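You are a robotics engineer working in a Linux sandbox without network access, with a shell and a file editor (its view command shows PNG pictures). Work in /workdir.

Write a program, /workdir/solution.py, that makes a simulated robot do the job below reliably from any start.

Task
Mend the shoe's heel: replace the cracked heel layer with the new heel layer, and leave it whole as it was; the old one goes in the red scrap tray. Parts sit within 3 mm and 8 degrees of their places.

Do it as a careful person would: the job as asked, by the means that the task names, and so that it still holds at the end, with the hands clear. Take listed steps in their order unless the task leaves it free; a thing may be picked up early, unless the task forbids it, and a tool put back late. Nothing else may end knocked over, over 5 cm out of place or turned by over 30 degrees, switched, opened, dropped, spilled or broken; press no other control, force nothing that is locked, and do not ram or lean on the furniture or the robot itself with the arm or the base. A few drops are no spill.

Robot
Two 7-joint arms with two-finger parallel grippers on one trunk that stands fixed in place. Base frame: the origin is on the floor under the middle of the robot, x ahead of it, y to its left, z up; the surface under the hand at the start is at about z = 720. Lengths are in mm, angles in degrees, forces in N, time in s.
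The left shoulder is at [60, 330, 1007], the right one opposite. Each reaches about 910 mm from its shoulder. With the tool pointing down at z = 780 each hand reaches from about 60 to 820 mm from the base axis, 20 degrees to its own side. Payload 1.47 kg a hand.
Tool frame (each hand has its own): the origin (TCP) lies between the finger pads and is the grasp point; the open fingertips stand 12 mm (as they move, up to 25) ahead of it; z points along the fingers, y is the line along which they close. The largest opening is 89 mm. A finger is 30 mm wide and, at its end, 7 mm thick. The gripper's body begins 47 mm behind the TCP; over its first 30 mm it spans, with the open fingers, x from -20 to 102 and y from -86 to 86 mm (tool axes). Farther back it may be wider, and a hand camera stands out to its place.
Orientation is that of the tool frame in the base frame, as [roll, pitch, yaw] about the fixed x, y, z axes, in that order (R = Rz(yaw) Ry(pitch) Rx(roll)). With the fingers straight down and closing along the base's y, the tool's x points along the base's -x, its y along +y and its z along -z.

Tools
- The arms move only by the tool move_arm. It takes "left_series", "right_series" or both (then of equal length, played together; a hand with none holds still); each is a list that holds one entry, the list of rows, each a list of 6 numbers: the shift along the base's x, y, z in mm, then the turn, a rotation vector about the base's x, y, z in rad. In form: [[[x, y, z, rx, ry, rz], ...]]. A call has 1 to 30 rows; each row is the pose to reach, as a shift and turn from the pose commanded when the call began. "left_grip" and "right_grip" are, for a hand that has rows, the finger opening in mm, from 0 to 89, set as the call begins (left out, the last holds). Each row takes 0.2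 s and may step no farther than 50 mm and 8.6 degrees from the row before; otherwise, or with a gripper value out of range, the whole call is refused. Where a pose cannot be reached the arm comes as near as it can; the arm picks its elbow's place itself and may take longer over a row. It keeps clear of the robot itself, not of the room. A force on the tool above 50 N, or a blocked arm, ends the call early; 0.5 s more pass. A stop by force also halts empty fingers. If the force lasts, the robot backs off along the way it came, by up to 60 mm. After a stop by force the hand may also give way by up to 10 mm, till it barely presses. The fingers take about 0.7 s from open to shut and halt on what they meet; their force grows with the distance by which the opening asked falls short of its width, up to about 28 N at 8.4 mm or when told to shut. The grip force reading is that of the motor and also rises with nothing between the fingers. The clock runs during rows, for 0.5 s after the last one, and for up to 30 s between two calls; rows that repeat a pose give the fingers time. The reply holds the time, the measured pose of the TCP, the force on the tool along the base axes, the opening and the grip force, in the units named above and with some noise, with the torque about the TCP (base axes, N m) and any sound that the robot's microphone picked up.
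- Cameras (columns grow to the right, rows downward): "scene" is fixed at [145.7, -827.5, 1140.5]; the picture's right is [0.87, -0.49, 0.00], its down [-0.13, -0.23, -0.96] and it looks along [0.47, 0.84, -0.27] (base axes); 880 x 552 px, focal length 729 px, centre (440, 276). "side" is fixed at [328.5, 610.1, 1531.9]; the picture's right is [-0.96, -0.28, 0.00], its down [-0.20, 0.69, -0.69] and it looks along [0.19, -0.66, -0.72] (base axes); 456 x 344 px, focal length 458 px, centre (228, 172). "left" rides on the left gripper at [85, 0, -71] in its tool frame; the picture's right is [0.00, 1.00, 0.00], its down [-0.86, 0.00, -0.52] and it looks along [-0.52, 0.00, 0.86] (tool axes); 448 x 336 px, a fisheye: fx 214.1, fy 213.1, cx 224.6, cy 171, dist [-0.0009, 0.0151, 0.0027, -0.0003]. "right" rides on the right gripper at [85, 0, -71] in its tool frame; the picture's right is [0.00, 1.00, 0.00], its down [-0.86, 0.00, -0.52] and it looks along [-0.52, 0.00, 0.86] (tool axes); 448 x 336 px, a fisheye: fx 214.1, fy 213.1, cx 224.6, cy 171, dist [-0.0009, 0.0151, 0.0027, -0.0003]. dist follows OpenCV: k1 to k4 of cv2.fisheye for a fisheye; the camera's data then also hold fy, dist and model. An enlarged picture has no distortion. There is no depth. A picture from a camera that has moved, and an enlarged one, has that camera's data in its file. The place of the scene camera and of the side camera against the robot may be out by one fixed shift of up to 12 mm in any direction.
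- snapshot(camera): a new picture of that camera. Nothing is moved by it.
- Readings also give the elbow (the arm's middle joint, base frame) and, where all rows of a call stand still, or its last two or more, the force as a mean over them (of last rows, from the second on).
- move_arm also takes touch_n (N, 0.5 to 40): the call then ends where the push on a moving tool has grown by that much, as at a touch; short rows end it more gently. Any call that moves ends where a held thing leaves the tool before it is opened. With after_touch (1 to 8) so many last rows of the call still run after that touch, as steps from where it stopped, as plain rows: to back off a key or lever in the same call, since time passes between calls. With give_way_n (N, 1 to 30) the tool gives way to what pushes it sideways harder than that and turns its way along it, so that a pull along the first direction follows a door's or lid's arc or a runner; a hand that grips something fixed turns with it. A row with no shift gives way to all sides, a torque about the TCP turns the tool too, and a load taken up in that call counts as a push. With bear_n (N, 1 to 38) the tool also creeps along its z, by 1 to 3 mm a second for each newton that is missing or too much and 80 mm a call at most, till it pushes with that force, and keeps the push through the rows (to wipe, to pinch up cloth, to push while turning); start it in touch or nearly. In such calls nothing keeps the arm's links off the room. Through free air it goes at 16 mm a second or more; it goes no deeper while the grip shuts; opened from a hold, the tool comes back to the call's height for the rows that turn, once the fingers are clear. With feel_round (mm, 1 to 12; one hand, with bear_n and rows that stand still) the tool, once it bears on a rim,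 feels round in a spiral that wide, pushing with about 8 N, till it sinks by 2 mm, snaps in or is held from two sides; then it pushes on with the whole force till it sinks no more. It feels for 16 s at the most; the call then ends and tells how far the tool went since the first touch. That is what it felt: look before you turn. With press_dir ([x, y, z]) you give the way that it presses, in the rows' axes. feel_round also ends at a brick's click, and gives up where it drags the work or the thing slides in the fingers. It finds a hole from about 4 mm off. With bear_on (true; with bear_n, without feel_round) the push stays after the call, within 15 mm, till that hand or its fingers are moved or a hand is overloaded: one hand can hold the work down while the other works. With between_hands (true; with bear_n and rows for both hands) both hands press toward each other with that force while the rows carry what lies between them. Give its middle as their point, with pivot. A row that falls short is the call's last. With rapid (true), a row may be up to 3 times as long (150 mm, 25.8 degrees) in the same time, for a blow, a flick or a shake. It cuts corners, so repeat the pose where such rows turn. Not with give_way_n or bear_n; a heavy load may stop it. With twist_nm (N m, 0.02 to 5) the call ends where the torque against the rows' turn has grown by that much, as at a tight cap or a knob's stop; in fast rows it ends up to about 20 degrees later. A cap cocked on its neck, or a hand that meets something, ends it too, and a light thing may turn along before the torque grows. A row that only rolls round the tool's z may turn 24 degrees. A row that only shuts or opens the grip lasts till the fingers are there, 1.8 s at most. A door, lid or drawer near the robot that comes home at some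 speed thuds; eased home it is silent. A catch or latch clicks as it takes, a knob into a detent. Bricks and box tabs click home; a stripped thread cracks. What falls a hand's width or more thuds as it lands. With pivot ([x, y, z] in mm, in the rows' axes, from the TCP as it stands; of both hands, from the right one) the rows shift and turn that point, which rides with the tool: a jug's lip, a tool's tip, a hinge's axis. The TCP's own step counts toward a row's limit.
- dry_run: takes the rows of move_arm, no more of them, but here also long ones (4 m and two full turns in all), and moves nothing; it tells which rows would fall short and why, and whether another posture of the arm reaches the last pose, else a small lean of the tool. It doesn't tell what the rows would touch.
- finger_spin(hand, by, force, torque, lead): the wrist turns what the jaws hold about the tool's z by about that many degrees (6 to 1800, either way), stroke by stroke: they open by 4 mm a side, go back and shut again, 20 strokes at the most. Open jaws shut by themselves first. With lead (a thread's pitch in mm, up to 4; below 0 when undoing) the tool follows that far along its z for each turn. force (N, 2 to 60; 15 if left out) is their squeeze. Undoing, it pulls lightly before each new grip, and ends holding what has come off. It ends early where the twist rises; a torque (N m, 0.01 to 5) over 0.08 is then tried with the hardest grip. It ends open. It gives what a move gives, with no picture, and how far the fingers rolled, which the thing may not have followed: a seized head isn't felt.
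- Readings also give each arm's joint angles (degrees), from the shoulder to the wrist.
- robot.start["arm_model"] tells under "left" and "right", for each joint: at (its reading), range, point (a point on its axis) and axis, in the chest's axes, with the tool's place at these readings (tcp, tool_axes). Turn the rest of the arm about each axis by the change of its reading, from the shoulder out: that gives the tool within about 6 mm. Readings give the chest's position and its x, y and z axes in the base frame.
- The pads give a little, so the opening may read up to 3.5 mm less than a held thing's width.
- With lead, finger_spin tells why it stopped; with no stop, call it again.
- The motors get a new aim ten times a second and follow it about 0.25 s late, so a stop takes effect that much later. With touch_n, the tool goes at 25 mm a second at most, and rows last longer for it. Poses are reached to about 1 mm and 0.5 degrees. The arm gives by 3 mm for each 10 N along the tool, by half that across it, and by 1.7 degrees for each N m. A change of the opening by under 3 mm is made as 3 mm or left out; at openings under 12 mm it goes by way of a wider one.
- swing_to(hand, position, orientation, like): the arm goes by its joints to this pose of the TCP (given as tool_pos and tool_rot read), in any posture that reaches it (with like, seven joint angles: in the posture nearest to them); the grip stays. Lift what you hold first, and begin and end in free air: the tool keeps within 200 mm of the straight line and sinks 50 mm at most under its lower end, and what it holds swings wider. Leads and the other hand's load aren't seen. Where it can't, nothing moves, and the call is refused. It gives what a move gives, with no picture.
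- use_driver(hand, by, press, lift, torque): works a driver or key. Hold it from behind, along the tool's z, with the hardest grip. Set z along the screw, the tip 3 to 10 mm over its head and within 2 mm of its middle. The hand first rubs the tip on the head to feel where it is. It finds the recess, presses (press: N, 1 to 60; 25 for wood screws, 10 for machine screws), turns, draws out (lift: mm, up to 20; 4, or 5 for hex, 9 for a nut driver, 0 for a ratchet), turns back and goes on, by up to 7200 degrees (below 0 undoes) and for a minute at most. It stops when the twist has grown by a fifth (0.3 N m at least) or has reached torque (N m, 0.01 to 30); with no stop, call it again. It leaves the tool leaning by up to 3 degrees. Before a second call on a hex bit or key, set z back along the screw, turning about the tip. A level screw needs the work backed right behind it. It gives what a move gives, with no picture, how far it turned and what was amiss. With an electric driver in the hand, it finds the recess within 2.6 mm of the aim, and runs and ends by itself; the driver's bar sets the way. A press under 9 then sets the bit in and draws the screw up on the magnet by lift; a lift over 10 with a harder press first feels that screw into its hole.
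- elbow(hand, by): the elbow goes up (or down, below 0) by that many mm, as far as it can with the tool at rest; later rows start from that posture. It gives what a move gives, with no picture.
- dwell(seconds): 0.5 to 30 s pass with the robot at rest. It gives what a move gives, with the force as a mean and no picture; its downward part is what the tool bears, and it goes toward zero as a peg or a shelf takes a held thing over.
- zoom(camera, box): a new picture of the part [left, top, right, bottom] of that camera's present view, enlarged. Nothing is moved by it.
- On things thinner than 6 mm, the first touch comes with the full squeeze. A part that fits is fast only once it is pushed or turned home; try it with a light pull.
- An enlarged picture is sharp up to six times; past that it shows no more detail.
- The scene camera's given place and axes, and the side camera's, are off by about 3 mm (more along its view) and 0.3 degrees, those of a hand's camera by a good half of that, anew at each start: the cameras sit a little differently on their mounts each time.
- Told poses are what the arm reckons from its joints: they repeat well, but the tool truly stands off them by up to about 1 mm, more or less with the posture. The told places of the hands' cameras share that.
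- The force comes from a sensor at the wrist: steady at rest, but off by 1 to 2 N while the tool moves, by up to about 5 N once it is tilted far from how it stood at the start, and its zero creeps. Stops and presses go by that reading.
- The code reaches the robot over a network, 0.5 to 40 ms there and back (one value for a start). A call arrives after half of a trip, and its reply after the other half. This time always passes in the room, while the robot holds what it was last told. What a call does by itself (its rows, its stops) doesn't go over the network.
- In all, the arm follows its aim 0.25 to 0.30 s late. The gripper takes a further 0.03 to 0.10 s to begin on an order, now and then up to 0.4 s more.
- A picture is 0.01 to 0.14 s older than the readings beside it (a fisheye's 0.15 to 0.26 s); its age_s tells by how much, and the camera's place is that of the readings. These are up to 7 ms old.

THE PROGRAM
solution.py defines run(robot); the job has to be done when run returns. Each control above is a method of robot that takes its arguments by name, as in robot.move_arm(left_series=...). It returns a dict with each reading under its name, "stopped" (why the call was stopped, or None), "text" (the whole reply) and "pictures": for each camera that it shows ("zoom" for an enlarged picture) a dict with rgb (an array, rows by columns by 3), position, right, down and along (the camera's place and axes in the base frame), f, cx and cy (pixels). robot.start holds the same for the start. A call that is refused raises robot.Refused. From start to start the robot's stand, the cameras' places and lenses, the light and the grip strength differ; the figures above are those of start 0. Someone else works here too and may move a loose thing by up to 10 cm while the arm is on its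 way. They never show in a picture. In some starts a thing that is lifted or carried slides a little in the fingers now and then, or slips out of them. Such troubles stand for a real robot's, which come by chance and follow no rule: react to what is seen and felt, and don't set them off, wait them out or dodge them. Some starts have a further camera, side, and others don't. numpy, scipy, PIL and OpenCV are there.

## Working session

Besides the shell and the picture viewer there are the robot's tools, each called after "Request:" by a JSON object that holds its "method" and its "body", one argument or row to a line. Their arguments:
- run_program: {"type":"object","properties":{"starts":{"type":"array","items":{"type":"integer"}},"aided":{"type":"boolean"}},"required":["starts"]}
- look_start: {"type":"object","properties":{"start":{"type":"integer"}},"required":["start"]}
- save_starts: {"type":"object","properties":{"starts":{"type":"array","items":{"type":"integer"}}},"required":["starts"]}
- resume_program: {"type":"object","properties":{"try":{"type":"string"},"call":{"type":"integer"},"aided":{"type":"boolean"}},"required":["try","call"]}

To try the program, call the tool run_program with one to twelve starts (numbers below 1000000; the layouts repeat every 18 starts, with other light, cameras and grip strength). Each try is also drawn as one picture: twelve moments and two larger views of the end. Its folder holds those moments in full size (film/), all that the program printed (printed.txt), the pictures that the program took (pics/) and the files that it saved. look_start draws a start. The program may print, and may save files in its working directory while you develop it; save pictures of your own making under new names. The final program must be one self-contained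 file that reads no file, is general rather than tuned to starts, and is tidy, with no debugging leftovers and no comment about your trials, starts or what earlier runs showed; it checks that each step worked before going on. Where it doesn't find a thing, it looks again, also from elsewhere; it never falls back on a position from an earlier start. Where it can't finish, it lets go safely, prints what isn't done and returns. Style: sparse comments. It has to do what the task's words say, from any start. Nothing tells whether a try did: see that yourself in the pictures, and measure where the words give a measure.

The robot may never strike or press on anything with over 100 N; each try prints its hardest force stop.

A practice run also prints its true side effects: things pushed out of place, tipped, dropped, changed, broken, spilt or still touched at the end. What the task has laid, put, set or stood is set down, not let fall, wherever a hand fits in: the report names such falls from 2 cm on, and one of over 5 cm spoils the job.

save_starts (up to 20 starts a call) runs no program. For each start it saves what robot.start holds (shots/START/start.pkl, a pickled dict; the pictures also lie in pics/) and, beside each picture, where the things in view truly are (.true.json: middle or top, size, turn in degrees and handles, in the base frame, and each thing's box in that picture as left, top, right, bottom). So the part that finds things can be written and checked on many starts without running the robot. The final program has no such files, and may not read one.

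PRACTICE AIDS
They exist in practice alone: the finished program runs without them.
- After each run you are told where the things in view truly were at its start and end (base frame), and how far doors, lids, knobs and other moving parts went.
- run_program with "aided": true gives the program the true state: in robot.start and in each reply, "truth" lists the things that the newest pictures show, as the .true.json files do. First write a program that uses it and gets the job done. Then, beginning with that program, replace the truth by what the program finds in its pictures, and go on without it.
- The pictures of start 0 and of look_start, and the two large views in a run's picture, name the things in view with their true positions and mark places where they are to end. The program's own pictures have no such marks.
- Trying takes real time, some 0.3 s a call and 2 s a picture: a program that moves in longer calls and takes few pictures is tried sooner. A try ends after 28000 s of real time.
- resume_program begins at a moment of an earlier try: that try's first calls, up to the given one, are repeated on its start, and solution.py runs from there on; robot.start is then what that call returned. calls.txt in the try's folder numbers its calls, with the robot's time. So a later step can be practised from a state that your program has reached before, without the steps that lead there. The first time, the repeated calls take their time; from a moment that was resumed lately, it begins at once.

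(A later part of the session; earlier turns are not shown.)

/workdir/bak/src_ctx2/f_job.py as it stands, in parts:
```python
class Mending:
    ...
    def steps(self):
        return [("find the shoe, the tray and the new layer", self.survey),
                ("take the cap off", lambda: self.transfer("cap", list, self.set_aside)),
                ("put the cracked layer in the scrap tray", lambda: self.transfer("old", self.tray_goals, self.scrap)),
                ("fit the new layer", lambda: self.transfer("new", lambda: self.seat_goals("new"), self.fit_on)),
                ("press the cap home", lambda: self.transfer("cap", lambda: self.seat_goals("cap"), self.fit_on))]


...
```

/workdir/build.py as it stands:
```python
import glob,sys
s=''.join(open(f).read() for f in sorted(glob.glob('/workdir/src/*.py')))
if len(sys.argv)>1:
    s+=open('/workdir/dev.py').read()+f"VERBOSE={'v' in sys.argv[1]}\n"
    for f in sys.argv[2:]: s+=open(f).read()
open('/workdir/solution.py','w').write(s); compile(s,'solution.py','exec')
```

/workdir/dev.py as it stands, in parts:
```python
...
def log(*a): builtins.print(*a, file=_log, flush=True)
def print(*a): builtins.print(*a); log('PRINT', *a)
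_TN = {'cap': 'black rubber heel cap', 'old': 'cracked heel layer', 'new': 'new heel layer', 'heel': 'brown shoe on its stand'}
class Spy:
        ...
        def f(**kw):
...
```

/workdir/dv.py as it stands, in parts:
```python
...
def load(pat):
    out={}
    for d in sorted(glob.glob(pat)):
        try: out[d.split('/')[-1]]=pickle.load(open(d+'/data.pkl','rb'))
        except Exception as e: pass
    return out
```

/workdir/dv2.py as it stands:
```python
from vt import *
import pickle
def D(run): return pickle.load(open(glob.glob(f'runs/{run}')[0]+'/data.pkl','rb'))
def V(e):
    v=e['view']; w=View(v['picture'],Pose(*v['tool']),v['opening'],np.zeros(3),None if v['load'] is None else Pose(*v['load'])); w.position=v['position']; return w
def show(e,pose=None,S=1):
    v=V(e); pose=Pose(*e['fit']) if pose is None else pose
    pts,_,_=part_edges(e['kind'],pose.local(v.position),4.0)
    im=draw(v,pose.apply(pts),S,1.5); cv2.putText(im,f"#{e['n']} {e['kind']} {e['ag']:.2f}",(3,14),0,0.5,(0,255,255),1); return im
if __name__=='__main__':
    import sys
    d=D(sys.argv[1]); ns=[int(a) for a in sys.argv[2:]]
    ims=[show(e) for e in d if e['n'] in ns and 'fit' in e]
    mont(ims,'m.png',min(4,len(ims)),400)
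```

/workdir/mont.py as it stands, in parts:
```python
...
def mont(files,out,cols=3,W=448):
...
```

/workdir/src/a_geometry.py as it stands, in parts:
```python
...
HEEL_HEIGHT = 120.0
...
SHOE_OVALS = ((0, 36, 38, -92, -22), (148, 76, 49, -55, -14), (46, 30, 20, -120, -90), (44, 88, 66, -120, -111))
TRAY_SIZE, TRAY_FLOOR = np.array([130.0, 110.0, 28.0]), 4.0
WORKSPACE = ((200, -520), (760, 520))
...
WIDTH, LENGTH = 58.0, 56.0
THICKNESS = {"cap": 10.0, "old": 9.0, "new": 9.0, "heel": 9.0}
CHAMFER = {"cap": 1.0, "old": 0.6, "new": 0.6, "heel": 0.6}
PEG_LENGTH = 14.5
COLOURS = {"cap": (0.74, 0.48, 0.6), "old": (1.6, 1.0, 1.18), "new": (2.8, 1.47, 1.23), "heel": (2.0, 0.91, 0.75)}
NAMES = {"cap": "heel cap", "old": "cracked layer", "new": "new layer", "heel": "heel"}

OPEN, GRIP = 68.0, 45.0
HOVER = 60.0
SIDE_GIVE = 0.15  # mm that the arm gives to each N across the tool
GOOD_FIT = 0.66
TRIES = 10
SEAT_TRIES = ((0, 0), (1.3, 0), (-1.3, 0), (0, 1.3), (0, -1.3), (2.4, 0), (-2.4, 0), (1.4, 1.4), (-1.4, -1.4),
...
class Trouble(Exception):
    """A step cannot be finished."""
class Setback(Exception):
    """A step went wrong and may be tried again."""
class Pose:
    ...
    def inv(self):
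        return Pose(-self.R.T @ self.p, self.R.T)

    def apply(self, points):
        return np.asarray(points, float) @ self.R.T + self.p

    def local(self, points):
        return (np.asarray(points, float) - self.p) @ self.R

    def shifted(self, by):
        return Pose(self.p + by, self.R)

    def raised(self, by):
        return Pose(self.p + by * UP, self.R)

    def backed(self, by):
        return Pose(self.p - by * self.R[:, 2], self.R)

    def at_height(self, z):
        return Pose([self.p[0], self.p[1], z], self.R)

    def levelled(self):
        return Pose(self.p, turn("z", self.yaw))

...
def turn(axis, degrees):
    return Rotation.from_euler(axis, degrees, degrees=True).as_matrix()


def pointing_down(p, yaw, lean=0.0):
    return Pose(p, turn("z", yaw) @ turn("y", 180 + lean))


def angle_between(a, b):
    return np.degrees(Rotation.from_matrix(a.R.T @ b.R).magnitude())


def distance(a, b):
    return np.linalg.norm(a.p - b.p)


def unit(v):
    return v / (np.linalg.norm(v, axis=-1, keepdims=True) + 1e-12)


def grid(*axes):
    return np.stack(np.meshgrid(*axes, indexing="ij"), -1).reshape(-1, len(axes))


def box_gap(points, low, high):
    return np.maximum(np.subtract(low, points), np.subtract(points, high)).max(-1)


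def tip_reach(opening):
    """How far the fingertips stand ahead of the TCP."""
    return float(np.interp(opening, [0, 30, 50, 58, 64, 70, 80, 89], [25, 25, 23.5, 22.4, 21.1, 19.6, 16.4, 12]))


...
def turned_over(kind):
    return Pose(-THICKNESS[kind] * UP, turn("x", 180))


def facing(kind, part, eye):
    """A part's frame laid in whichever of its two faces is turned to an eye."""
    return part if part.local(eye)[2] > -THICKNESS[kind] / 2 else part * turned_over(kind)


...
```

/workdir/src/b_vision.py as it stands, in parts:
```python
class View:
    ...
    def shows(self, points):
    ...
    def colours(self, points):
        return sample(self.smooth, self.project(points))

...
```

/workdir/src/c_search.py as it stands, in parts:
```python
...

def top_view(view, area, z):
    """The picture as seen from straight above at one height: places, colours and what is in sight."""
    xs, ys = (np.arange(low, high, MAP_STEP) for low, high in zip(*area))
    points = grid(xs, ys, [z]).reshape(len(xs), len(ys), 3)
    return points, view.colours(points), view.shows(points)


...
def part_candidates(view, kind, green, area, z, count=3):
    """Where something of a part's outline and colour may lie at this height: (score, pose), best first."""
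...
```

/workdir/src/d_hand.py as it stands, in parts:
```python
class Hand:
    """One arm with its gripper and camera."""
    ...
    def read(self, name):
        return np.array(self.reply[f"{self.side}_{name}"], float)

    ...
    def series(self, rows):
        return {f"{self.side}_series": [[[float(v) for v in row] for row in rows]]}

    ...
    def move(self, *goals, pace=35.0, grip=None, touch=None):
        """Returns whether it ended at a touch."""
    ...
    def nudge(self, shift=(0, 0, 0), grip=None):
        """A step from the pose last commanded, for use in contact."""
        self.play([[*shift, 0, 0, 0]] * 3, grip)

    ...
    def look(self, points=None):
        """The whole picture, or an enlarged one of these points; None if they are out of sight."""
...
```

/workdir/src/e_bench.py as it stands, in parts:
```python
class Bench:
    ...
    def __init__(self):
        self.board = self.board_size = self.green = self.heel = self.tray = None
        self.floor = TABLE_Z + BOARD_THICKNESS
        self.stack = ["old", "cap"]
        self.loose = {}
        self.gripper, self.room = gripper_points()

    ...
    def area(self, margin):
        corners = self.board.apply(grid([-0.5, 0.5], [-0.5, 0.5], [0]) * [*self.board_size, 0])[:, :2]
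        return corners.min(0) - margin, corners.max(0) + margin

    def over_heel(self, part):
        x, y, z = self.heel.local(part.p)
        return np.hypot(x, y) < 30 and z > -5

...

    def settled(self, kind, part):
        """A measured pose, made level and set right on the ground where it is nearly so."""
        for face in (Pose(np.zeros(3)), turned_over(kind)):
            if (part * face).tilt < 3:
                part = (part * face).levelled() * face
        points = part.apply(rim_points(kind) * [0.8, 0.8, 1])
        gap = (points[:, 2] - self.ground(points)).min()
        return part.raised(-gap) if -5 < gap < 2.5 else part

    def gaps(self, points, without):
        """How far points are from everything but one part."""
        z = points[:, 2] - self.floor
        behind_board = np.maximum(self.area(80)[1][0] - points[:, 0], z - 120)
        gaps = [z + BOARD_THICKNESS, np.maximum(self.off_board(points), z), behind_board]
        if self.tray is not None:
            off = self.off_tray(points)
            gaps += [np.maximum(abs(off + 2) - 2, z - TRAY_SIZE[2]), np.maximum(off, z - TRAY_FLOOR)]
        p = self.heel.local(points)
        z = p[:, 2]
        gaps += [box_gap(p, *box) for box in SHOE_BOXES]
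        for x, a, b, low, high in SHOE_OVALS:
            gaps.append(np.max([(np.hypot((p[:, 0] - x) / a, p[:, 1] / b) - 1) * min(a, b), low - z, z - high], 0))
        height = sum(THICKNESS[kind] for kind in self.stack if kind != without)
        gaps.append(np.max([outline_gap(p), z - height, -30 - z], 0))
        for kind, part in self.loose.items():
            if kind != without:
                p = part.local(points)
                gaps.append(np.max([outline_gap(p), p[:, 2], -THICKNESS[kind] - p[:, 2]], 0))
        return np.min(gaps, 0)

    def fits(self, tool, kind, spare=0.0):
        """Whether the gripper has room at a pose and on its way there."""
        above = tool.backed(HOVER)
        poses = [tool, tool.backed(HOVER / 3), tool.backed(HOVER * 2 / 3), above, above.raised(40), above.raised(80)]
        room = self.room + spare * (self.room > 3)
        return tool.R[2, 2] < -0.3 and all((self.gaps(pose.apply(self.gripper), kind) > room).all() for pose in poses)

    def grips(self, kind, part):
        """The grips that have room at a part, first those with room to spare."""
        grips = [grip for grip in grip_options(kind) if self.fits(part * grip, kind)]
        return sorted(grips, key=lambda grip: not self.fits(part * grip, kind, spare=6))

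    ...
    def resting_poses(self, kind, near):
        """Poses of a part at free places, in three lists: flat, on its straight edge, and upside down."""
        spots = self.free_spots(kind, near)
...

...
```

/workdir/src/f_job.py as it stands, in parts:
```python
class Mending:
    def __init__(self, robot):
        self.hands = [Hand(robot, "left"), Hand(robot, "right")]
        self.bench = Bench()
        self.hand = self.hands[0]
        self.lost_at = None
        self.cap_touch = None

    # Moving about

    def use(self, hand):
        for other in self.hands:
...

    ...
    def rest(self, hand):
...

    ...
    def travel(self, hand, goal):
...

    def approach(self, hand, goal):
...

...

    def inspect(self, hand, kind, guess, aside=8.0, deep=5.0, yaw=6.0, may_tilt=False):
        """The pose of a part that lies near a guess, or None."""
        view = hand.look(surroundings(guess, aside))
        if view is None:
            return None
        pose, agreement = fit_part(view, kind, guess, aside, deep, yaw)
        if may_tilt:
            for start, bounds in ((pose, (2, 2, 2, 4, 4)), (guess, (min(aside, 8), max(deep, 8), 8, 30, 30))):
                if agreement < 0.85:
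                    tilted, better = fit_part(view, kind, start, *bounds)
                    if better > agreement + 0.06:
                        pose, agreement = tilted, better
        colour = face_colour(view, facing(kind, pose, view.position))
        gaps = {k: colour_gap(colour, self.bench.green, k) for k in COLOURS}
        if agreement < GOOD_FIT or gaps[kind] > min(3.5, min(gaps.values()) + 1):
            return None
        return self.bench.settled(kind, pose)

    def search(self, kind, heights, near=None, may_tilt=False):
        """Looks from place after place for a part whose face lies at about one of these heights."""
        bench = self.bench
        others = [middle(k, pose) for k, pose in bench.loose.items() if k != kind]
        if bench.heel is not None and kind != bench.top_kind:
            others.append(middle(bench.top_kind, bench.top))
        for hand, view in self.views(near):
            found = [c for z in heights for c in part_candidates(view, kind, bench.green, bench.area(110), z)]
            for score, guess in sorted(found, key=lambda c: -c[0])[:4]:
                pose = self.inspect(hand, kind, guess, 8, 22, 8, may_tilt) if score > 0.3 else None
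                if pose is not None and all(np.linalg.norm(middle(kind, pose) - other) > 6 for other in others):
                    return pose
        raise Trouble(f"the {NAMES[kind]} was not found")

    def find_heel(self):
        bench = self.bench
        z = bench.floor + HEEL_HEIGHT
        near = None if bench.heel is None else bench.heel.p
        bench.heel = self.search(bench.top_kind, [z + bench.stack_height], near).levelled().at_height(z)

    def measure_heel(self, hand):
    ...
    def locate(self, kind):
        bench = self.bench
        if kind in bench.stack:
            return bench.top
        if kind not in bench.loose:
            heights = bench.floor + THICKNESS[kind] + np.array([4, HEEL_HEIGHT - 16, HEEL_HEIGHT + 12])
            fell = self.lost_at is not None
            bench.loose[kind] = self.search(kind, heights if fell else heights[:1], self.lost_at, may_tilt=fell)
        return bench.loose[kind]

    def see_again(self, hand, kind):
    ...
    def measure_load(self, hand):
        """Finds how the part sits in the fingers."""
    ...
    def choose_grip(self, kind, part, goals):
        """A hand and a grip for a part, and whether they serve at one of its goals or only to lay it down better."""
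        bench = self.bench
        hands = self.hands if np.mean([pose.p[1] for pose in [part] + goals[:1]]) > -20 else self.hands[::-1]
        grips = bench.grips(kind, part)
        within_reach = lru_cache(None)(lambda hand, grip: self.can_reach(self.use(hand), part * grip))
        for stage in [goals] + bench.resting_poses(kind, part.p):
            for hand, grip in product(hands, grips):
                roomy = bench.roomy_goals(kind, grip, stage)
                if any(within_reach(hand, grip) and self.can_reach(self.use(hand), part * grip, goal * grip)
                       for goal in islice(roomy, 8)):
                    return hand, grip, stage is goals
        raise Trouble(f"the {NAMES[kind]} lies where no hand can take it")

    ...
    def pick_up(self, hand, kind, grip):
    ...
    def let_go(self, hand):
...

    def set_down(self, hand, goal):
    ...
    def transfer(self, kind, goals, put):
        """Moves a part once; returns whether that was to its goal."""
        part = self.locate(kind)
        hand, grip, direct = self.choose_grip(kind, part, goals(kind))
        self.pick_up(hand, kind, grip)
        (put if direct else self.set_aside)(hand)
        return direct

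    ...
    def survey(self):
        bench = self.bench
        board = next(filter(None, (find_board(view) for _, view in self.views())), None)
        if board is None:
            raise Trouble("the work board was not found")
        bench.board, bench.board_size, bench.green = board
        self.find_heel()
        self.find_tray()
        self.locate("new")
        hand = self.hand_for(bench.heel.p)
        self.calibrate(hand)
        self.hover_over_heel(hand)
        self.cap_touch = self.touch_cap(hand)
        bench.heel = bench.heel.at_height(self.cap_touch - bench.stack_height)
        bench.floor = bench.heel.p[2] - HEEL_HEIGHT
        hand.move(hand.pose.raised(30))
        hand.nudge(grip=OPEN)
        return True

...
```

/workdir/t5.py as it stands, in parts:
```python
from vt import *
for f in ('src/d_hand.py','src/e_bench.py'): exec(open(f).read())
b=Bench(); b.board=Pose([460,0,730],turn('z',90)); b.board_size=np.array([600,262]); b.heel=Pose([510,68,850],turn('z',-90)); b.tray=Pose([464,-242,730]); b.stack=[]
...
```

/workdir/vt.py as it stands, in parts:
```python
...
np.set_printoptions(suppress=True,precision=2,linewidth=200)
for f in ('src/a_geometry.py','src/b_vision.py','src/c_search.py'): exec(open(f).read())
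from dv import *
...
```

```bash
cd /workdir && cat > x_lean.py <<'EOF'
def _lean(self):
    b = self.bench; hand = self.use(self.hands[0]); kind = 'cap'
    for lean, x, short in ((-32, 4, 2.2), (-32, 4, 2.2), (-32, 8, 0.5), (-32, 8, 0.5), (-18, 4, 2.2), (32, 8, 2.2), (46, 8, 2.2), (46, 8, 0.5), (0, 4, 4.5)):
        try:
            part = self.locate(kind)
            corner = Pose([-15 * np.sign(lean), 0, tip_reach(WIDTH)])
            grip = pointing_down([x, 0, short - THICKNESS[kind]], 0, lean) * corner.inv()
            if not b.fits((part * grip).raised(3), kind): log('LEAN no room', lean); continue
            self.travel(hand, (part * grip).backed(HOVER)); part = self.see_again(hand, kind)
            tool = part * grip
            self.approach(hand, tool.backed(22)); hit = hand.move(tool, pace=3, touch=3.0)
            hand.nudge(); hand.nudge(grip=GRIP)
            log('LEAN', lean, x, short, hit, 'dz', round(hand.pose.p[2] - tool.p[2], 2), 'w', hand.opening, hand.read('grip_force'), hand.force)
            hand.held, hand.load = kind, hand.pose.inv() * part; l0 = hand.load; p0 = hand.pose
            for pose, pace in ((p0.raised(3).backed(60), 8), (p0.raised(150), 35), (p0.raised(150) * Pose([0, 0, 0], turn('y', 70 if lean < 0 else -70)), 35), (p0.raised(150), 35), (p0.raised(12), 35)):
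                hand.move(pose, pace=pace)
                ok = self.measure_load(hand)
                log('LEAN   lifted', ok, 'turn', round(angle_between(l0, hand.load), 1), 'shift', hand.load.p - l0.p, hand.opening)
            hand.move(p0.raised(1), pace=3, touch=3.0)
            self.let_go(hand)
        except Setback as why:
            log('LEAN   ', why); self.lost_at = hand.pose.p; b.loose.pop(kind, None); hand.move(hand.pose.backed(40), grip=OPEN)
    raise Trouble('test')
Mending.scrap_old = _lean
Mending.remove_cap = lambda self: self.transfer("cap", lambda kind: self.bench.resting_poses(kind, self.bench.heel.p)[0], lambda hand: self.set_down(hand, Pose([410, 260, 740], turn('z', -90))))
EOF
python3 build.py q x_lean.py
```

```text
(no output)
```

Request:
{"method": "run_program", "body": {
  "starts": [0],
  "aided": true
}}

```text
start 0: the program ran to its end; ended at 238 s after 164 calls; force stops 0; side effects: none; picture: runs/022_start0/film.png
truly, at the start (base frame, mm): new heel layer middle [490.0, 201.0, 741.0], turned -82.0 degrees; black rubber heel cap middle [510.0, 68.0, 864.0], turned -90.0 degrees; cracked heel layer middle [510.0, 68.0, 854.0], turned -90.0 degrees; heel scrap top [460.0, -240.0, 734.0], turned -90.0 degrees; brown shoe on its stand middle [510.0, -20.0, 797.0], turned -90.0 degrees; red scrap tray middle [460.0, -240.0, 744.0], turned -90.0 degrees; green work board middle [460.0, 0.0, 728.0], turned -90.0 degrees
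truly, at the end (base frame, mm): new heel layer middle [499.0, 216.0, 741.0], turned -121.0 degrees; black rubber heel cap middle [479.0, 138.0, 735.0], turned 171.0 degrees; cracked heel layer middle [510.0, 68.0, 854.0], turned -90.0 degrees; heel scrap top [460.0, -240.0, 734.0], turned -90.0 degrees; red scrap tray middle [460.0, -240.0, 744.0], turned -90.0 degrees; cream brush cup middle [660.0, -370.0, 768.0], turned -90.0 degrees; brown shoe on its stand middle [510.0, -20.0, 797.0], turned -90.0 degrees
Setback: it slipped out of the fingers.
Setback: it is not where it was.
Setback: it is not where it was.
Setback: it is not where it was.
Setback: it is not where it was.
Setback: it is not where it was.
Setback: it is not where it was.
Setback: it is not where it was.
Setback: it is not where it was.
Setback: it is not where it was.
Stopped: the step kept going wrong. Not done: take the cap off; put the cracked layer in the scrap tray; fit the new layer; press the cap home.
```

```bash
cd /workdir && grep "LEAN\|touch z\|left the" runs/022_start0/log.txt | cut -c1-200
```

```text
  touch z 869.7
   #34 t47.0 l [464.2 153.6 909.6] F [-0.2  0.   0.1] w 45.1 0.1 [] stopped in row 5 (left hand): the held thing left the tool; the commanded p
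```

```bash
cd /workdir && sed -n '17,50p' runs/022_start0/log.txt | cut -c1-200; python3 - <<'EOF'
from dv2 import *
d=[e for e in D('022_start0') if 'fit' in e and e['n']>34][:4]
mont([show(e) for e in d],'m.png',4,400)
EOF
```

```text
   #32 t44.1 l [511.2  63.2 888.7] F [ 0.2  0.4 -0.4] w 58.1 27.8 ['heard: pop'] 
  bear 1.5 0.1/0.0 0.4/0.0 -2.9/0.0 -8.1/0.0 -0.7/4.0 -> [511.2  63.2 888.7] [-0.2  0.3 -0.7]
set_down #33 t45.7 left [410. 260. 740.]
   #34 t47.0 l [464.2 153.6 909.6] F [-0.2  0.   0.1] w 45.1 0.1 [] stopped in row 5 (left hand): the held thing left the tool; the commanded p
PRINT Setback: it slipped out of the fingers.
recover #34 t47.0
search #35 t48.8 cap  
  fit cap #39 ag 0.52 [308.1 114.7 860. ] yaw 0.1 tilt 0.0 ERR [-170.9  -23.3  120. ] -170.9 truetilt 180 gap [1.2 1.2 4.9 5.8] 0.2s
  fit cap #39 ag 0.53 [308.5 115.3 861.1] yaw 0.0 tilt 1.4 ERR [-170.5  -22.7  121.1] -171.0 truetilt 180 gap [1.2 1.2 4.9 5.8] 0.2s
  fit cap #39 ag 0.54 [318.3 124.6 875.5] yaw -3.6 tilt 68.3 ERR [-160.7  -13.4  135.5] -174.6 truetilt 180 gap [1.3 1.  4.7 5.6] 0.5s
  fit cap #40 ag 0.86 [480.  137.7 741.7] yaw 171.3 tilt 0.0 ERR [ 1.  -0.3  1.7] 0.3 truetilt 180 gap [0.6 1.9 5.8 6.5] 0.2s
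choose_grip #40 t50.4 cap [480.  137.7 740.7] 
   dry left hand would fall short: row 21, 22, 23, 24, 25, 26, 27, 28, 29 (row 21: the arm would meet the robot's body; short by 1.0 mm and 72.0 degrees; ano
pick_up #43 t50.4 left cap [ 0.   0.9 19.1]
  fit cap #46 ag 0.80 [480.1 139.1 741.3] yaw 171.4 tilt 0.0 ERR [1.1 1.1 1.3] 0.4 truetilt 180 gap [0.4 2.3 6.  6.6] 0.2s
  fit cap #46 ag 0.80 [480.  139.1 741.2] yaw 171.5 tilt 0.4 ERR [1.  1.1 1.2] 0.5 truetilt 180 gap [0.4 2.3 6.  6.6] 0.1s
  fit cap #46 ag 0.80 [480.  139.1 741.3] yaw 171.5 tilt 0.5 ERR [1.  1.1 1.3] 0.5 truetilt 180 gap [0.4 2.3 6.  6.6] 0.3s
  fit cap #49 ag 0.63 [479.8 138.5 741.2] yaw 171.4 tilt 0.0 ERR [0.8 0.5 1.2] 0.4 truetilt 180 gap [0.6 2.7 6.2 6.7] 0.2s
  fit cap #49 ag 0.65 [479.8 138.7 741.2] yaw 171.4 tilt 0.4 ERR [0.8 0.7 1.2] 0.4 truetilt 180 gap [0.6 2.7 6.1 6.7] 0.1s
  fit cap #49 ag 0.66 [479.1 160.1 741.4] yaw 174.8 tilt 28.6 ERR [ 0.1 22.1  1.4] 3.8 truetilt 180 gap [0.7 2.9 6.2 6.7] 0.4s
PRINT Setback: it is not where it was.
recover #49 t66.5
search #50 t69.1 cap  
  fit cap #54 ag 0.49 [311.8 158.2 854. ] yaw 0.1 tilt 0.0 ERR [-167.2   20.2  114. ] -170.9 truetilt 180 gap [1.8 4.  7.  7.3] 0.2s
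  fit cap #54 ag 0.52 [313.1 160.3 857.1] yaw 1.4 tilt 4.0 ERR [-165.9   22.3  117.1] -169.6 truetilt 180 gap [1.7 3.9 6.9 7.2] 0.1s
  fit cap #54 ag 0.52 [316.1 160.7 854. ] yaw 9.6 tilt 30.2 ERR [-162.9   22.7  114. ] -161.4 truetilt 180 gap [1.6 3.8 6.9 7.2] 0.4s
  fit cap #55 ag 0.86 [480.1 137.5 741.2] yaw 171.2 tilt 0.0 ERR [ 1.1 -0.5  1.2] 0.2 truetilt 180 gap [0.5 2.  5.8 6.5] 0.1s
choose_grip #55 t72.1 cap [480.1 137.5 740.7] 
   dry left hand would fall short: row 21, 22, 23, 24, 25, 26, 27, 28, 29 (row 21: the arm would meet the robot's body; short by 1.0 mm and 72.0 degrees; ano
pick_up #58 t72.1 left cap [ 0.   0.9 19.1]
  fit cap #61 ag 0.86 [480.3 139.4 741.4] yaw 171.4 tilt 0.0 ERR [1.3 1.4 1.4] 0.4 truetilt 180 gap [0.3 2.4 6.  6.6] 0.2s
  fit cap #64 ag 0.65 [480.1 138.8 741.2] yaw 171.4 tilt 0.0 ERR [1.1 0.8 1.2] 0.4 truetilt 180 gap [0.6 2.7 6.1 6.7] 0.2s
  fit cap #64 ag 0.65 [480.  138.9 741.3] yaw 171.5 tilt 0.3 ERR [1.  0.9 1.3] 0.5 truetilt 180 gap [0.6 2.7 6.2 6.7] 0.1s
  fit cap #64 ag 0.66 [479.7 157.3 739.9] yaw 175.2 tilt 29.1 ERR [ 0.7 19.3 -0.1] 4.2 truetilt 180 gap [0.7 2.9 6.3 6.7] 0.5s
```

View /workdir/m.png

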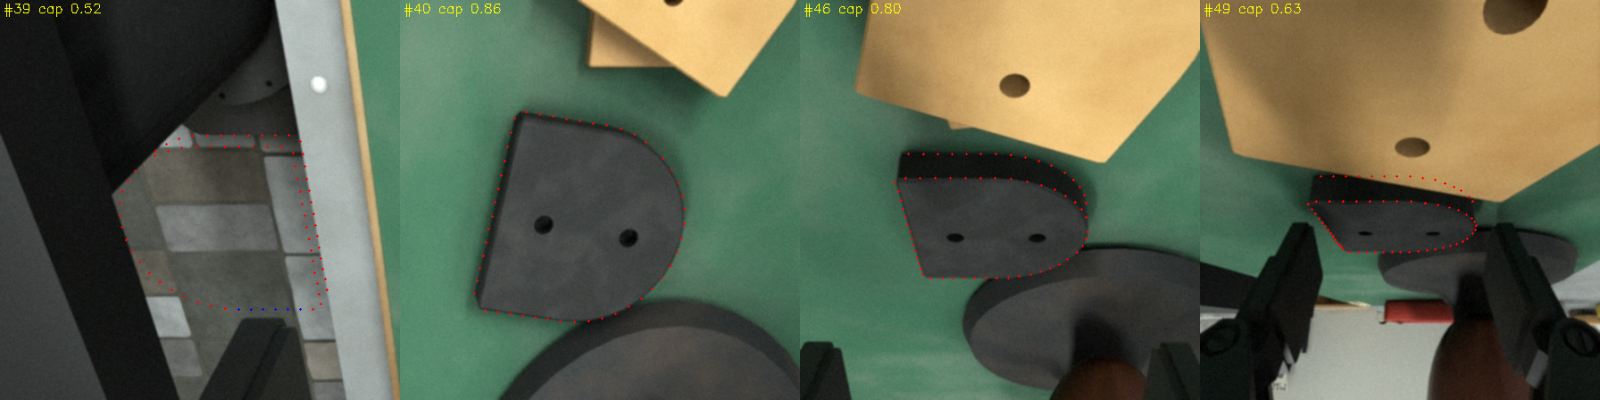

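```bash
cd /workdir && python3 - <<'EOF'
from dv2 import *
d=[e for e in D('022_start0') if 'fit' in e and e['n'] in (40,46,49,55,14,26)]
ims=[]
for e in d:
    v=V(e); P=Pose(*e['fit'])
    g=grid(np.arange(-30,30,0.25),np.arange(-30,30,0.25),[0.]).reshape(240,240,3)
    im=v.colours(P.apply(g)); ims.append(np.clip(im[...,::-1]*2.5,0,255).astype(np.uint8))
    L=cv2.GaussianBlur(im.mean(2),(0,0),5)
    for a,b in ((40,120),(140,210)):
        w=L[a:b,90:150]; i,j=np.unravel_index(w.argmin(),w.shape); print(e['n'],g[a+i,90+j],w.min(),np.median(w))
mont(ims,'m.png',6,240)
EOF
```

```text
14 [-3.  -7.5  0. ] 36.865948 39.786438
14 [21.    7.25  0.  ] 37.427563 41.415512
26 [-15.75   1.     0.  ] 28.78625 31.165184
26 [21.5   7.25  0.  ] 30.60446 33.56253
40 [-12.25   0.     0.  ] 12.634605 44.920177
40 [13.75  0.    0.  ] 14.610991 46.16096
46 [-12.   0.   0.] 11.089923 36.867386
46 [14.   -0.25  0.  ] 11.851298 38.43158
49 [-12.   0.   0.] 12.507828 30.82043
49 [14.  -0.5  0. ] 11.670261 31.459797
55 [-12.25   0.     0.  ] 12.730784 42.78894
55 [13.75  0.    0.  ] 15.959947 44.6012
```

View /workdir/m.png

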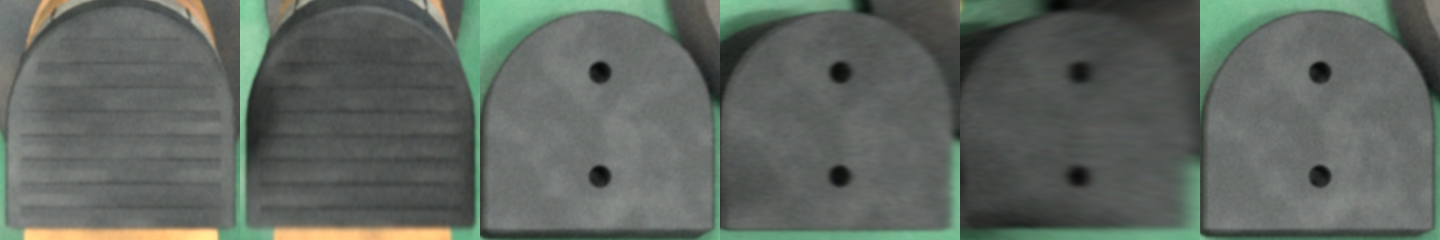

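```bash
cd /workdir && python3 - <<'EOF'
def sub(p, a, b, n=1):
    p='/workdir/src/'+p; s=open(p).read(); assert s.count(a)>=1, (p,a); open(p,'w').write(s.replace(a,b))
sub('a_geometry.py','PEG_LENGTH = 14.5\n','PEG_LENGTH = 14.5\nHOLES = np.array([[-12.0, 0, 0], [14.0, 0, 0]])\n')
sub('a_geometry.py','GOOD_FIT = 0.66\n','GOOD_FIT, FAIR_FIT = 0.66, 0.52  # to find a part, and to confirm it where it is known to be\n')
sub('a_geometry.py','TRAY_SIZE, TRAY_FLOOR','RISER = ([-19, -19, -20], [19, 19, -9])  # the block under the new layer, in its frame\nTRAY_SIZE, TRAY_FLOOR')
sub('c_search.py','''def top_view(''','''def true_frame(view, kind, part):
    """Layers are alike on both faces, but the cap has holes only in its underside."""
    if kind != "cap":
        return part if part.tilt < 100 else part * turned_over(kind)
    face = facing(kind, part, view.position)
    if unit(face.local(view.position))[2] < 0.4 or not view.shows(face.apply(HOLES)).all():
        return part
    spot, shifts = grid([-1, 0, 1], [-1, 0, 1], [0]), grid(steps(2, 1), steps(2, 1), [0])
    dark = view.colours(face.apply(HOLES[:, None, None] + shifts[:, None] + spot)).mean((2, 3)).min(1)
    plain = np.median(view.colours(face.apply(HOLES[:, None] + 5 * spot)).mean(2), 1)
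    return face * turned_over(kind) if (dark / plain).mean() < 0.66 else face


def top_view(''')
sub('e_bench.py','self.heel = self.tray = None','self.heel = self.tray = self.riser = None')
sub('e_bench.py','''        p = self.heel.local(points)
        z = p[:, 2]''','''        if self.riser is not None:
            gaps.append(box_gap(self.riser.local(points), *RISER))
        p = self.heel.local(points)
        z = p[:, 2]''')
sub('e_bench.py','''    def settled(self, kind, part):
        """A measured pose, made level and set right on the ground where it is nearly so."""''','''    def settled(self, kind, part, eye):
        """A measured pose, made level and moved along the line of sight onto the ground where it is nearly so."""''')
sub('e_bench.py','''        return part.raised(-gap) if -5 < gap < 2.5 else part''','''        ray = unit(part.p - eye)
        return part.shifted(ray / min(ray[2], -0.8) * -gap) if -14 < gap < 2.5 else part''')
sub('e_bench.py','''    def over_heel(self, part):''','''    def landing_levels(self):
        """The areas and heights where a fallen part may have come to rest."""
        low, high = self.area(110)
        shoe = self.heel.apply(grid([-80, 270], [-90, 90], [0]))[:, :2]
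        on_shoe = [((shoe.min(0), shoe.max(0)), self.heel.p[2] + z) for z in (-16, 12)]
        return [((low + [55, 0], high), self.floor + 2)] + on_shoe

    def over_heel(self, part):''')
sub('f_job.py','''        self.cap_touch = None
''','''        self.cap_touch = None
        self.failed_grips = []
''')
sub('f_job.py','''    def inspect(self, hand, kind, guess, aside=8.0, deep=5.0, yaw=6.0, may_tilt=False):
        """The pose of a part that lies near a guess, or None."""''','''    def inspect(self, hand, kind, guess, aside=8.0, deep=5.0, yaw=6.0, may_tilt=False, known=True):
        """The pose of a part that lies near a guess, or None."""''')
sub('f_job.py','''        if agreement < GOOD_FIT or gaps[kind] > min(3.5, min(gaps.values()) + 1):
            return None
        return self.bench.settled(kind, pose)''','''        confirms = known and distance(pose, guess) < 2.5 and angle_between(pose, guess) < 3
        if agreement < (FAIR_FIT if confirms else GOOD_FIT) or gaps[kind] > min(3.5, min(gaps.values()) + 1):
            return None
        return self.bench.settled(kind, true_frame(view, kind, pose), view.position)''')
sub('f_job.py','''    def search(self, kind, heights, near=None, may_tilt=False):
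        """Looks from place after place for a part whose face lies at about one of these heights."""''','''    def search(self, kind, levels, near=None, may_tilt=False):
        """Looks from place after place for a part that lies on one of these levels (area, height)."""''')
sub('f_job.py','''            found = [c for z in heights for c in part_candidates(view, kind, bench.green, bench.area(110), z)]''',
'''            found = [c for area, z in levels for c in part_candidates(view, kind, bench.green, area, z + THICKNESS[kind])]''')
sub('f_job.py','8, 22, 8, may_tilt) if score','8, 22, 8, may_tilt, known=False) if score')
sub('f_job.py','''        z = bench.floor + HEEL_HEIGHT
        near = None if bench.heel is None else bench.heel.p
        bench.heel = self.search(bench.top_kind, [z + bench.stack_height], near).levelled().at_height(z)''',
'''        z = bench.floor + HEEL_HEIGHT
        level = bench.area(70), z + bench.stack_height - THICKNESS[bench.top_kind]
        near = None if bench.heel is None else bench.heel.p
        bench.heel = self.search(bench.top_kind, [level], near).levelled().at_height(z)''')
sub('f_job.py','''            heights = bench.floor + THICKNESS[kind] + np.array([4, HEEL_HEIGHT - 16, HEEL_HEIGHT + 12])
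            fell = self.lost_at is not None
            bench.loose[kind] = self.search(kind, heights if fell else heights[:1], self.lost_at, may_tilt=fell)
''','''            bench.loose[kind] = self.search(kind, bench.landing_levels(), self.lost_at, may_tilt=True)
''')
sub('f_job.py','''        self.locate("new")
''','''        bench.riser = bench.loose["new"] = self.search("new", [(bench.area(70), bench.floor + 5)])
''')
sub('f_job.py','''        grips = bench.grips(kind, part)
''','''        grips = bench.grips(kind, part)
        grips.sort(key=lambda grip: sum(angle_between(grip, other) < 1 for other in self.failed_grips) // 2)
''')
sub('f_job.py','''        self.pick_up(hand, kind, grip)
        (put''','''        self.failed_grips.append(grip)
        self.pick_up(hand, kind, grip)
        self.failed_grips.clear()
        (put''')
EOF
cat > x_drop.py <<'EOF'
_play = Hand.play; _inj = {}
def _play2(self, rows, grip=None, touch=None):
    if not _inj:
        rng = np.random.default_rng(int(abs(self.robot.start['pictures']['scene']['position'][0]) * 1000) + SALT)
        lifts = sorted(rng.choice(4, NDROPS, replace=False)); _inj.update(plan={int(k): rng.uniform(0.6, 5.0) for k in lifts}, lift=-1, step=-1, t=0); log('INJ plan', _inj['plan'])
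    step = _state.get('stepno', -1)
    if self.held and step in _inj['plan'] and touch is None and len(rows) > 3:
        k = int(_inj['plan'][step] / 0.2)
        if k >= len(rows): _inj['plan'][step] -= 0.2 * len(rows)
        else:
            del _inj['plan'][step]; kind = self.held; k = max(k, 1)
            self.reply = self.robot.move_arm(**self.series(rows[:k]))
            d = np.array(rows[min(k + 3, len(rows) - 1)][:3]) - rows[k - 1][:3]
            self.reply = self.robot.move_arm(**self.series([[*(d * f), 0, 0, 0] for f in (.3, .6, 1, 1, 1, 1)]), **{self.side + '_grip': 64.0})
            self.reply = self.robot.move_arm(**self.series([[0] * 6] * 3), **{self.side + '_grip': 45.0})
            self.look(); t = _T[_TN[kind]]; log('INJ dropped', kind, 'at', self.pose.p, '->', t['centre'], t['yaw'], t['tilt'])
            self.held = self.load = None
            raise Setback('injected drop')
    return _play(self, rows, grip, touch)
Hand.play = _play2
for _i, _n in enumerate(('remove_cap', 'scrap_old', 'fit_new', 'fit_cap')):
    def _mk(i, f):
        def g(self): _state['stepno'] = i; log('STEP', i); return f(self)
        return g
    setattr(Mending, _n, _mk(_i, getattr(Mending, _n)))
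SALT, NDROPS = 0, 4
EOF
cat > rs.sh <<'EOF'
#!/bin/bash
# summary of a batch
for d in runs/$1_*; do echo "== $d"; grep -h "INJ dropped\|PRINT\|^END\|^pick_up\|Error\|left the tool" $d/log.txt | grep -v "injected drop" | sed 's/PRINT //; s/stopped in row.*held thing/SLIP/; s/F \[.*SLIP/SLIP/' | cut -c1-${2:-130} | grep -v "^pick_up.*\[ 4\.   0\.  1[45]\.6\]"; done
EOF
chmod +x rs.sh; python3 build.py q x_drop.py
```

```text
(no output)
```

Request:
{"method": "run_program", "body": {
  "starts": [20,21,22,23],
  "aided": true
}}

```text
start 20: the program ran to its end; ended at 341 s after 254 calls; force stops 0; side effects: none; picture: runs/023_start20/film.png
truly, at the start (base frame, mm): new heel layer middle [440.0, 201.0, 741.0], turned -82.0 degrees; black rubber heel cap middle [460.0, 68.0, 864.0], turned -90.0 degrees; cracked heel layer middle [460.0, 68.0, 854.0], turned -90.0 degrees; heel scrap top [410.0, -240.0, 734.0], turned -90.0 degrees; brown shoe on its stand middle [460.0, -20.0, 797.0], turned -90.0 degrees; green work board middle [410.0, 0.0, 728.0], turned -90.0 degrees; red scrap tray middle [410.0, -240.0, 744.0], turned -90.0 degrees
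truly, at the end (base frame, mm): new heel layer middle [460.0, 68.0, 854.0], turned -90.0 degrees; black rubber heel cap middle [460.0, 68.0, 864.0], turned -90.0 degrees; cracked heel layer middle [412.0, -243.0, 738.0], turned -91.0 degrees; heel scrap top [410.0, -240.0, 734.0], turned -90.0 degrees; red scrap tray middle [410.0, -240.0, 744.0], turned -90.0 degrees; cream brush cup middle [610.0, -370.0, 768.0], turned -90.0 degrees; brown shoe on its stand middle [460.0, -20.0, 797.0], turned -90.0 degrees; steel dish for used swabs middle [600.0, -500.0, 729.0], turned -2.0 degrees
Setback: injected drop.
Setback: injected drop.
Setback: injected drop.
Setback: injected drop.
The heel is mended.

start 21: the program ran to its end; ended at 349 s after 258 calls; force stops 0; side effects: heel old was dropped, not set down; cracked heel layer was let fall 14 cm into its place; picture: runs/023_start21/film.png
truly, at the start (base frame, mm): new heel layer middle [490.0, 201.0, 741.0], turned -82.0 degrees; black rubber heel cap middle [510.0, 68.0, 864.0], turned -90.0 degrees; cracked heel layer middle [510.0, 68.0, 854.0], turned -90.0 degrees; heel scrap top [460.0, -240.0, 734.0], turned -90.0 degrees; brown shoe on its stand middle [510.0, -20.0, 797.0], turned -90.0 degrees; green work board middle [460.0, 0.0, 728.0], turned -90.0 degrees; red scrap tray middle [460.0, -240.0, 744.0], turned -90.0 degrees
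truly, at the end (base frame, mm): new heel layer middle [511.0, 68.0, 854.0], turned -90.0 degrees; black rubber heel cap middle [510.0, 68.0, 864.0], turned -90.0 degrees; cracked heel layer middle [463.0, -243.0, 738.0], turned -90.0 degrees; heel scrap top [460.0, -240.0, 734.0], turned -90.0 degrees; red scrap tray middle [460.0, -240.0, 744.0], turned -90.0 degrees; cream brush cup middle [660.0, -370.0, 768.0], turned -90.0 degrees; brown shoe on its stand middle [510.0, -20.0, 797.0], turned -90.0 degrees
Setback: injected drop.
Setback: injected drop.
Setback: injected drop.
Setback: injected drop.
The heel is mended.

start 22: the program ran to its end; ended at 293 s after 215 calls; force stops 0; side effects: none; picture: runs/023_start22/film.png
truly, at the start (base frame, mm): new heel layer middle [490.0, 251.0, 741.0], turned -82.0 degrees; black rubber heel cap middle [510.0, 118.0, 864.0], turned -90.0 degrees; cracked heel layer middle [510.0, 118.0, 854.0], turned -90.0 degrees; heel scrap top [460.0, -190.0, 734.0], turned -90.0 degrees; brown shoe on its stand middle [510.0, 30.0, 797.0], turned -90.0 degrees; red scrap tray middle [460.0, -190.0, 744.0], turned -90.0 degrees
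truly, at the end (base frame, mm): new heel layer middle [511.0, 117.0, 854.0], turned -90.0 degrees; black rubber heel cap middle [510.0, 118.0, 864.0], turned -90.0 degrees; cracked heel layer middle [462.0, -192.0, 738.0], turned -75.0 degrees; heel scrap top [460.0, -190.0, 734.0], turned -90.0 degrees; red scrap tray middle [460.0, -190.0, 744.0], turned -90.0 degrees; cream brush cup middle [660.0, -320.0, 768.0], turned -90.0 degrees; brown shoe on its stand middle [510.0, 30.0, 797.0], turned -90.0 degrees; steel dish for used swabs middle [650.0, -450.0, 729.0], turned -2.0 degrees; green work board middle [460.0, 50.0, 728.0], turned -90.0 degrees
Setback: injected drop.
Setback: injected drop.
The heel is mended.

start 23: the program ran to its end; ended at 385 s after 259 calls; force stops 0; side effects: none; picture: runs/023_start23/film.png
truly, at the start (base frame, mm): new heel layer middle [440.0, 201.0, 741.0], turned -82.0 degrees; black rubber heel cap middle [460.0, 68.0, 864.0], turned -90.0 degrees; cracked heel layer middle [460.0, 68.0, 854.0], turned -90.0 degrees; heel scrap top [410.0, -240.0, 734.0], turned -90.0 degrees; brown shoe on its stand middle [460.0, -19.0, 797.0], turned -90.0 degrees; red scrap tray middle [410.0, -240.0, 744.0], turned -90.0 degrees; green work board middle [410.0, 0.0, 728.0], turned -90.0 degrees
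truly, at the end (base frame, mm): new heel layer middle [440.0, 201.0, 741.0], turned -82.0 degrees; black rubber heel cap middle [323.0, 31.0, 758.0], turned -90.0 degrees; cracked heel layer middle [460.0, 68.0, 854.0], turned -90.0 degrees; heel scrap top [410.0, -242.0, 734.0], turned -89.0 degrees; red scrap tray middle [410.0, -242.0, 744.0], turned -89.0 degrees; cream brush cup middle [610.0, -370.0, 768.0], turned -90.0 degrees; brown shoe on its stand middle [460.0, -19.0, 797.0], turned -90.0 degrees; steel dish for used swabs middle [600.0, -500.0, 729.0], turned -2.0 degrees
Setback: injected drop.
Setback: no free place was found on the board.
Setback: the fingers have no room there.
Setback: it is not where it was.
Setback: it is not where it was.
Setback: it is not where it was.
Stopped: the step kept going wrong. Not done: take the cap off; put the cracked layer in the scrap tray; fit the new layer; press the cap home.
```

```bash
cd /workdir && ./rs.sh 023
```

```text
== runs/023_start20
INJ dropped cap at [365.1 135.2 908.4] -> [460.0, 68.0, 866.0] -91.0 0
INJ dropped old at [359.2  -1.3 907.7] -> [389.0, 47.0, 743.0] -148.0 167
pick_up #108 t135.5 right old [22.1  0.  20.1]
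INJ dropped new at [448.3 138.2 925.2] -> [442.0, 198.0, 741.0] -83.0 0
INJ dropped cap at [365.3 134.7 817.6] -> [365.0, 139.0, 735.0] -90.0 0
The heel is mended.
END 254 341.3
== runs/023_start21
INJ dropped cap at [422.4 137.8 907.9] -> [510.0, 68.0, 866.0] -90.0 0
INJ dropped old at [ 462.3 -244.9  908.1] -> [467.0, -235.0, 738.0] -62.0 0
pick_up #106 t134.4 right old [-3.3  0.  19.1]
INJ dropped new at [509.3  63.  893.6] -> [510.0, 68.0, 854.0] -91.0 0
INJ dropped cap at [423.9 138.2 818. ] -> [426.0, 143.0, 735.0] -90.0 0
The heel is mended.
END 258 349.2
== runs/023_start22
INJ dropped new at [489.6 247.4 824.9] -> [489.0, 251.0, 741.0] -83.0 0
INJ dropped cap at [415.2 205.5 817.2] -> [413.0, 205.0, 735.0] -91.0 0
The heel is mended.
END 215 293.4
== runs/023_start23
INJ dropped cap at [361.2 129.1 908.7] -> [377.0, 127.0, 735.0] -132.0 180
pick_up #45 t53.9 left cap [ 28.7  -0.  -28.6]
Setback: no free place was found on the board.
pick_up #93 t124.0 left cap [ 33.2  -0.  -27.2]
Setback: the fingers have no room there.
pick_up #99 t136.6 left cap [ 33.2  -0.  -29.5]
pick_up #122 t175.7 left cap [ 23.   -0.  -24.6]
pick_up #143 t213.3 left cap [ 14.   -0.  -24.6]
pick_up #163 t246.1 left cap [  4.9  -0.  -29.1]
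pick_up #186 t290.2 left cap [-6.2  0.  17.2]
Setback: it is not where it was.
pick_up #221 t333.5 left cap [-0.  -7.3 18.1]
Setback: it is not where it was.
pick_up #253 t365.9 left cap [-0.  -7.3 18.1]
Setback: it is not where it was.
Stopped: the step kept going wrong. Not done: take the cap off; put the cracked layer in the scrap tray; fit the new layer; press 
END 259 385.2
```

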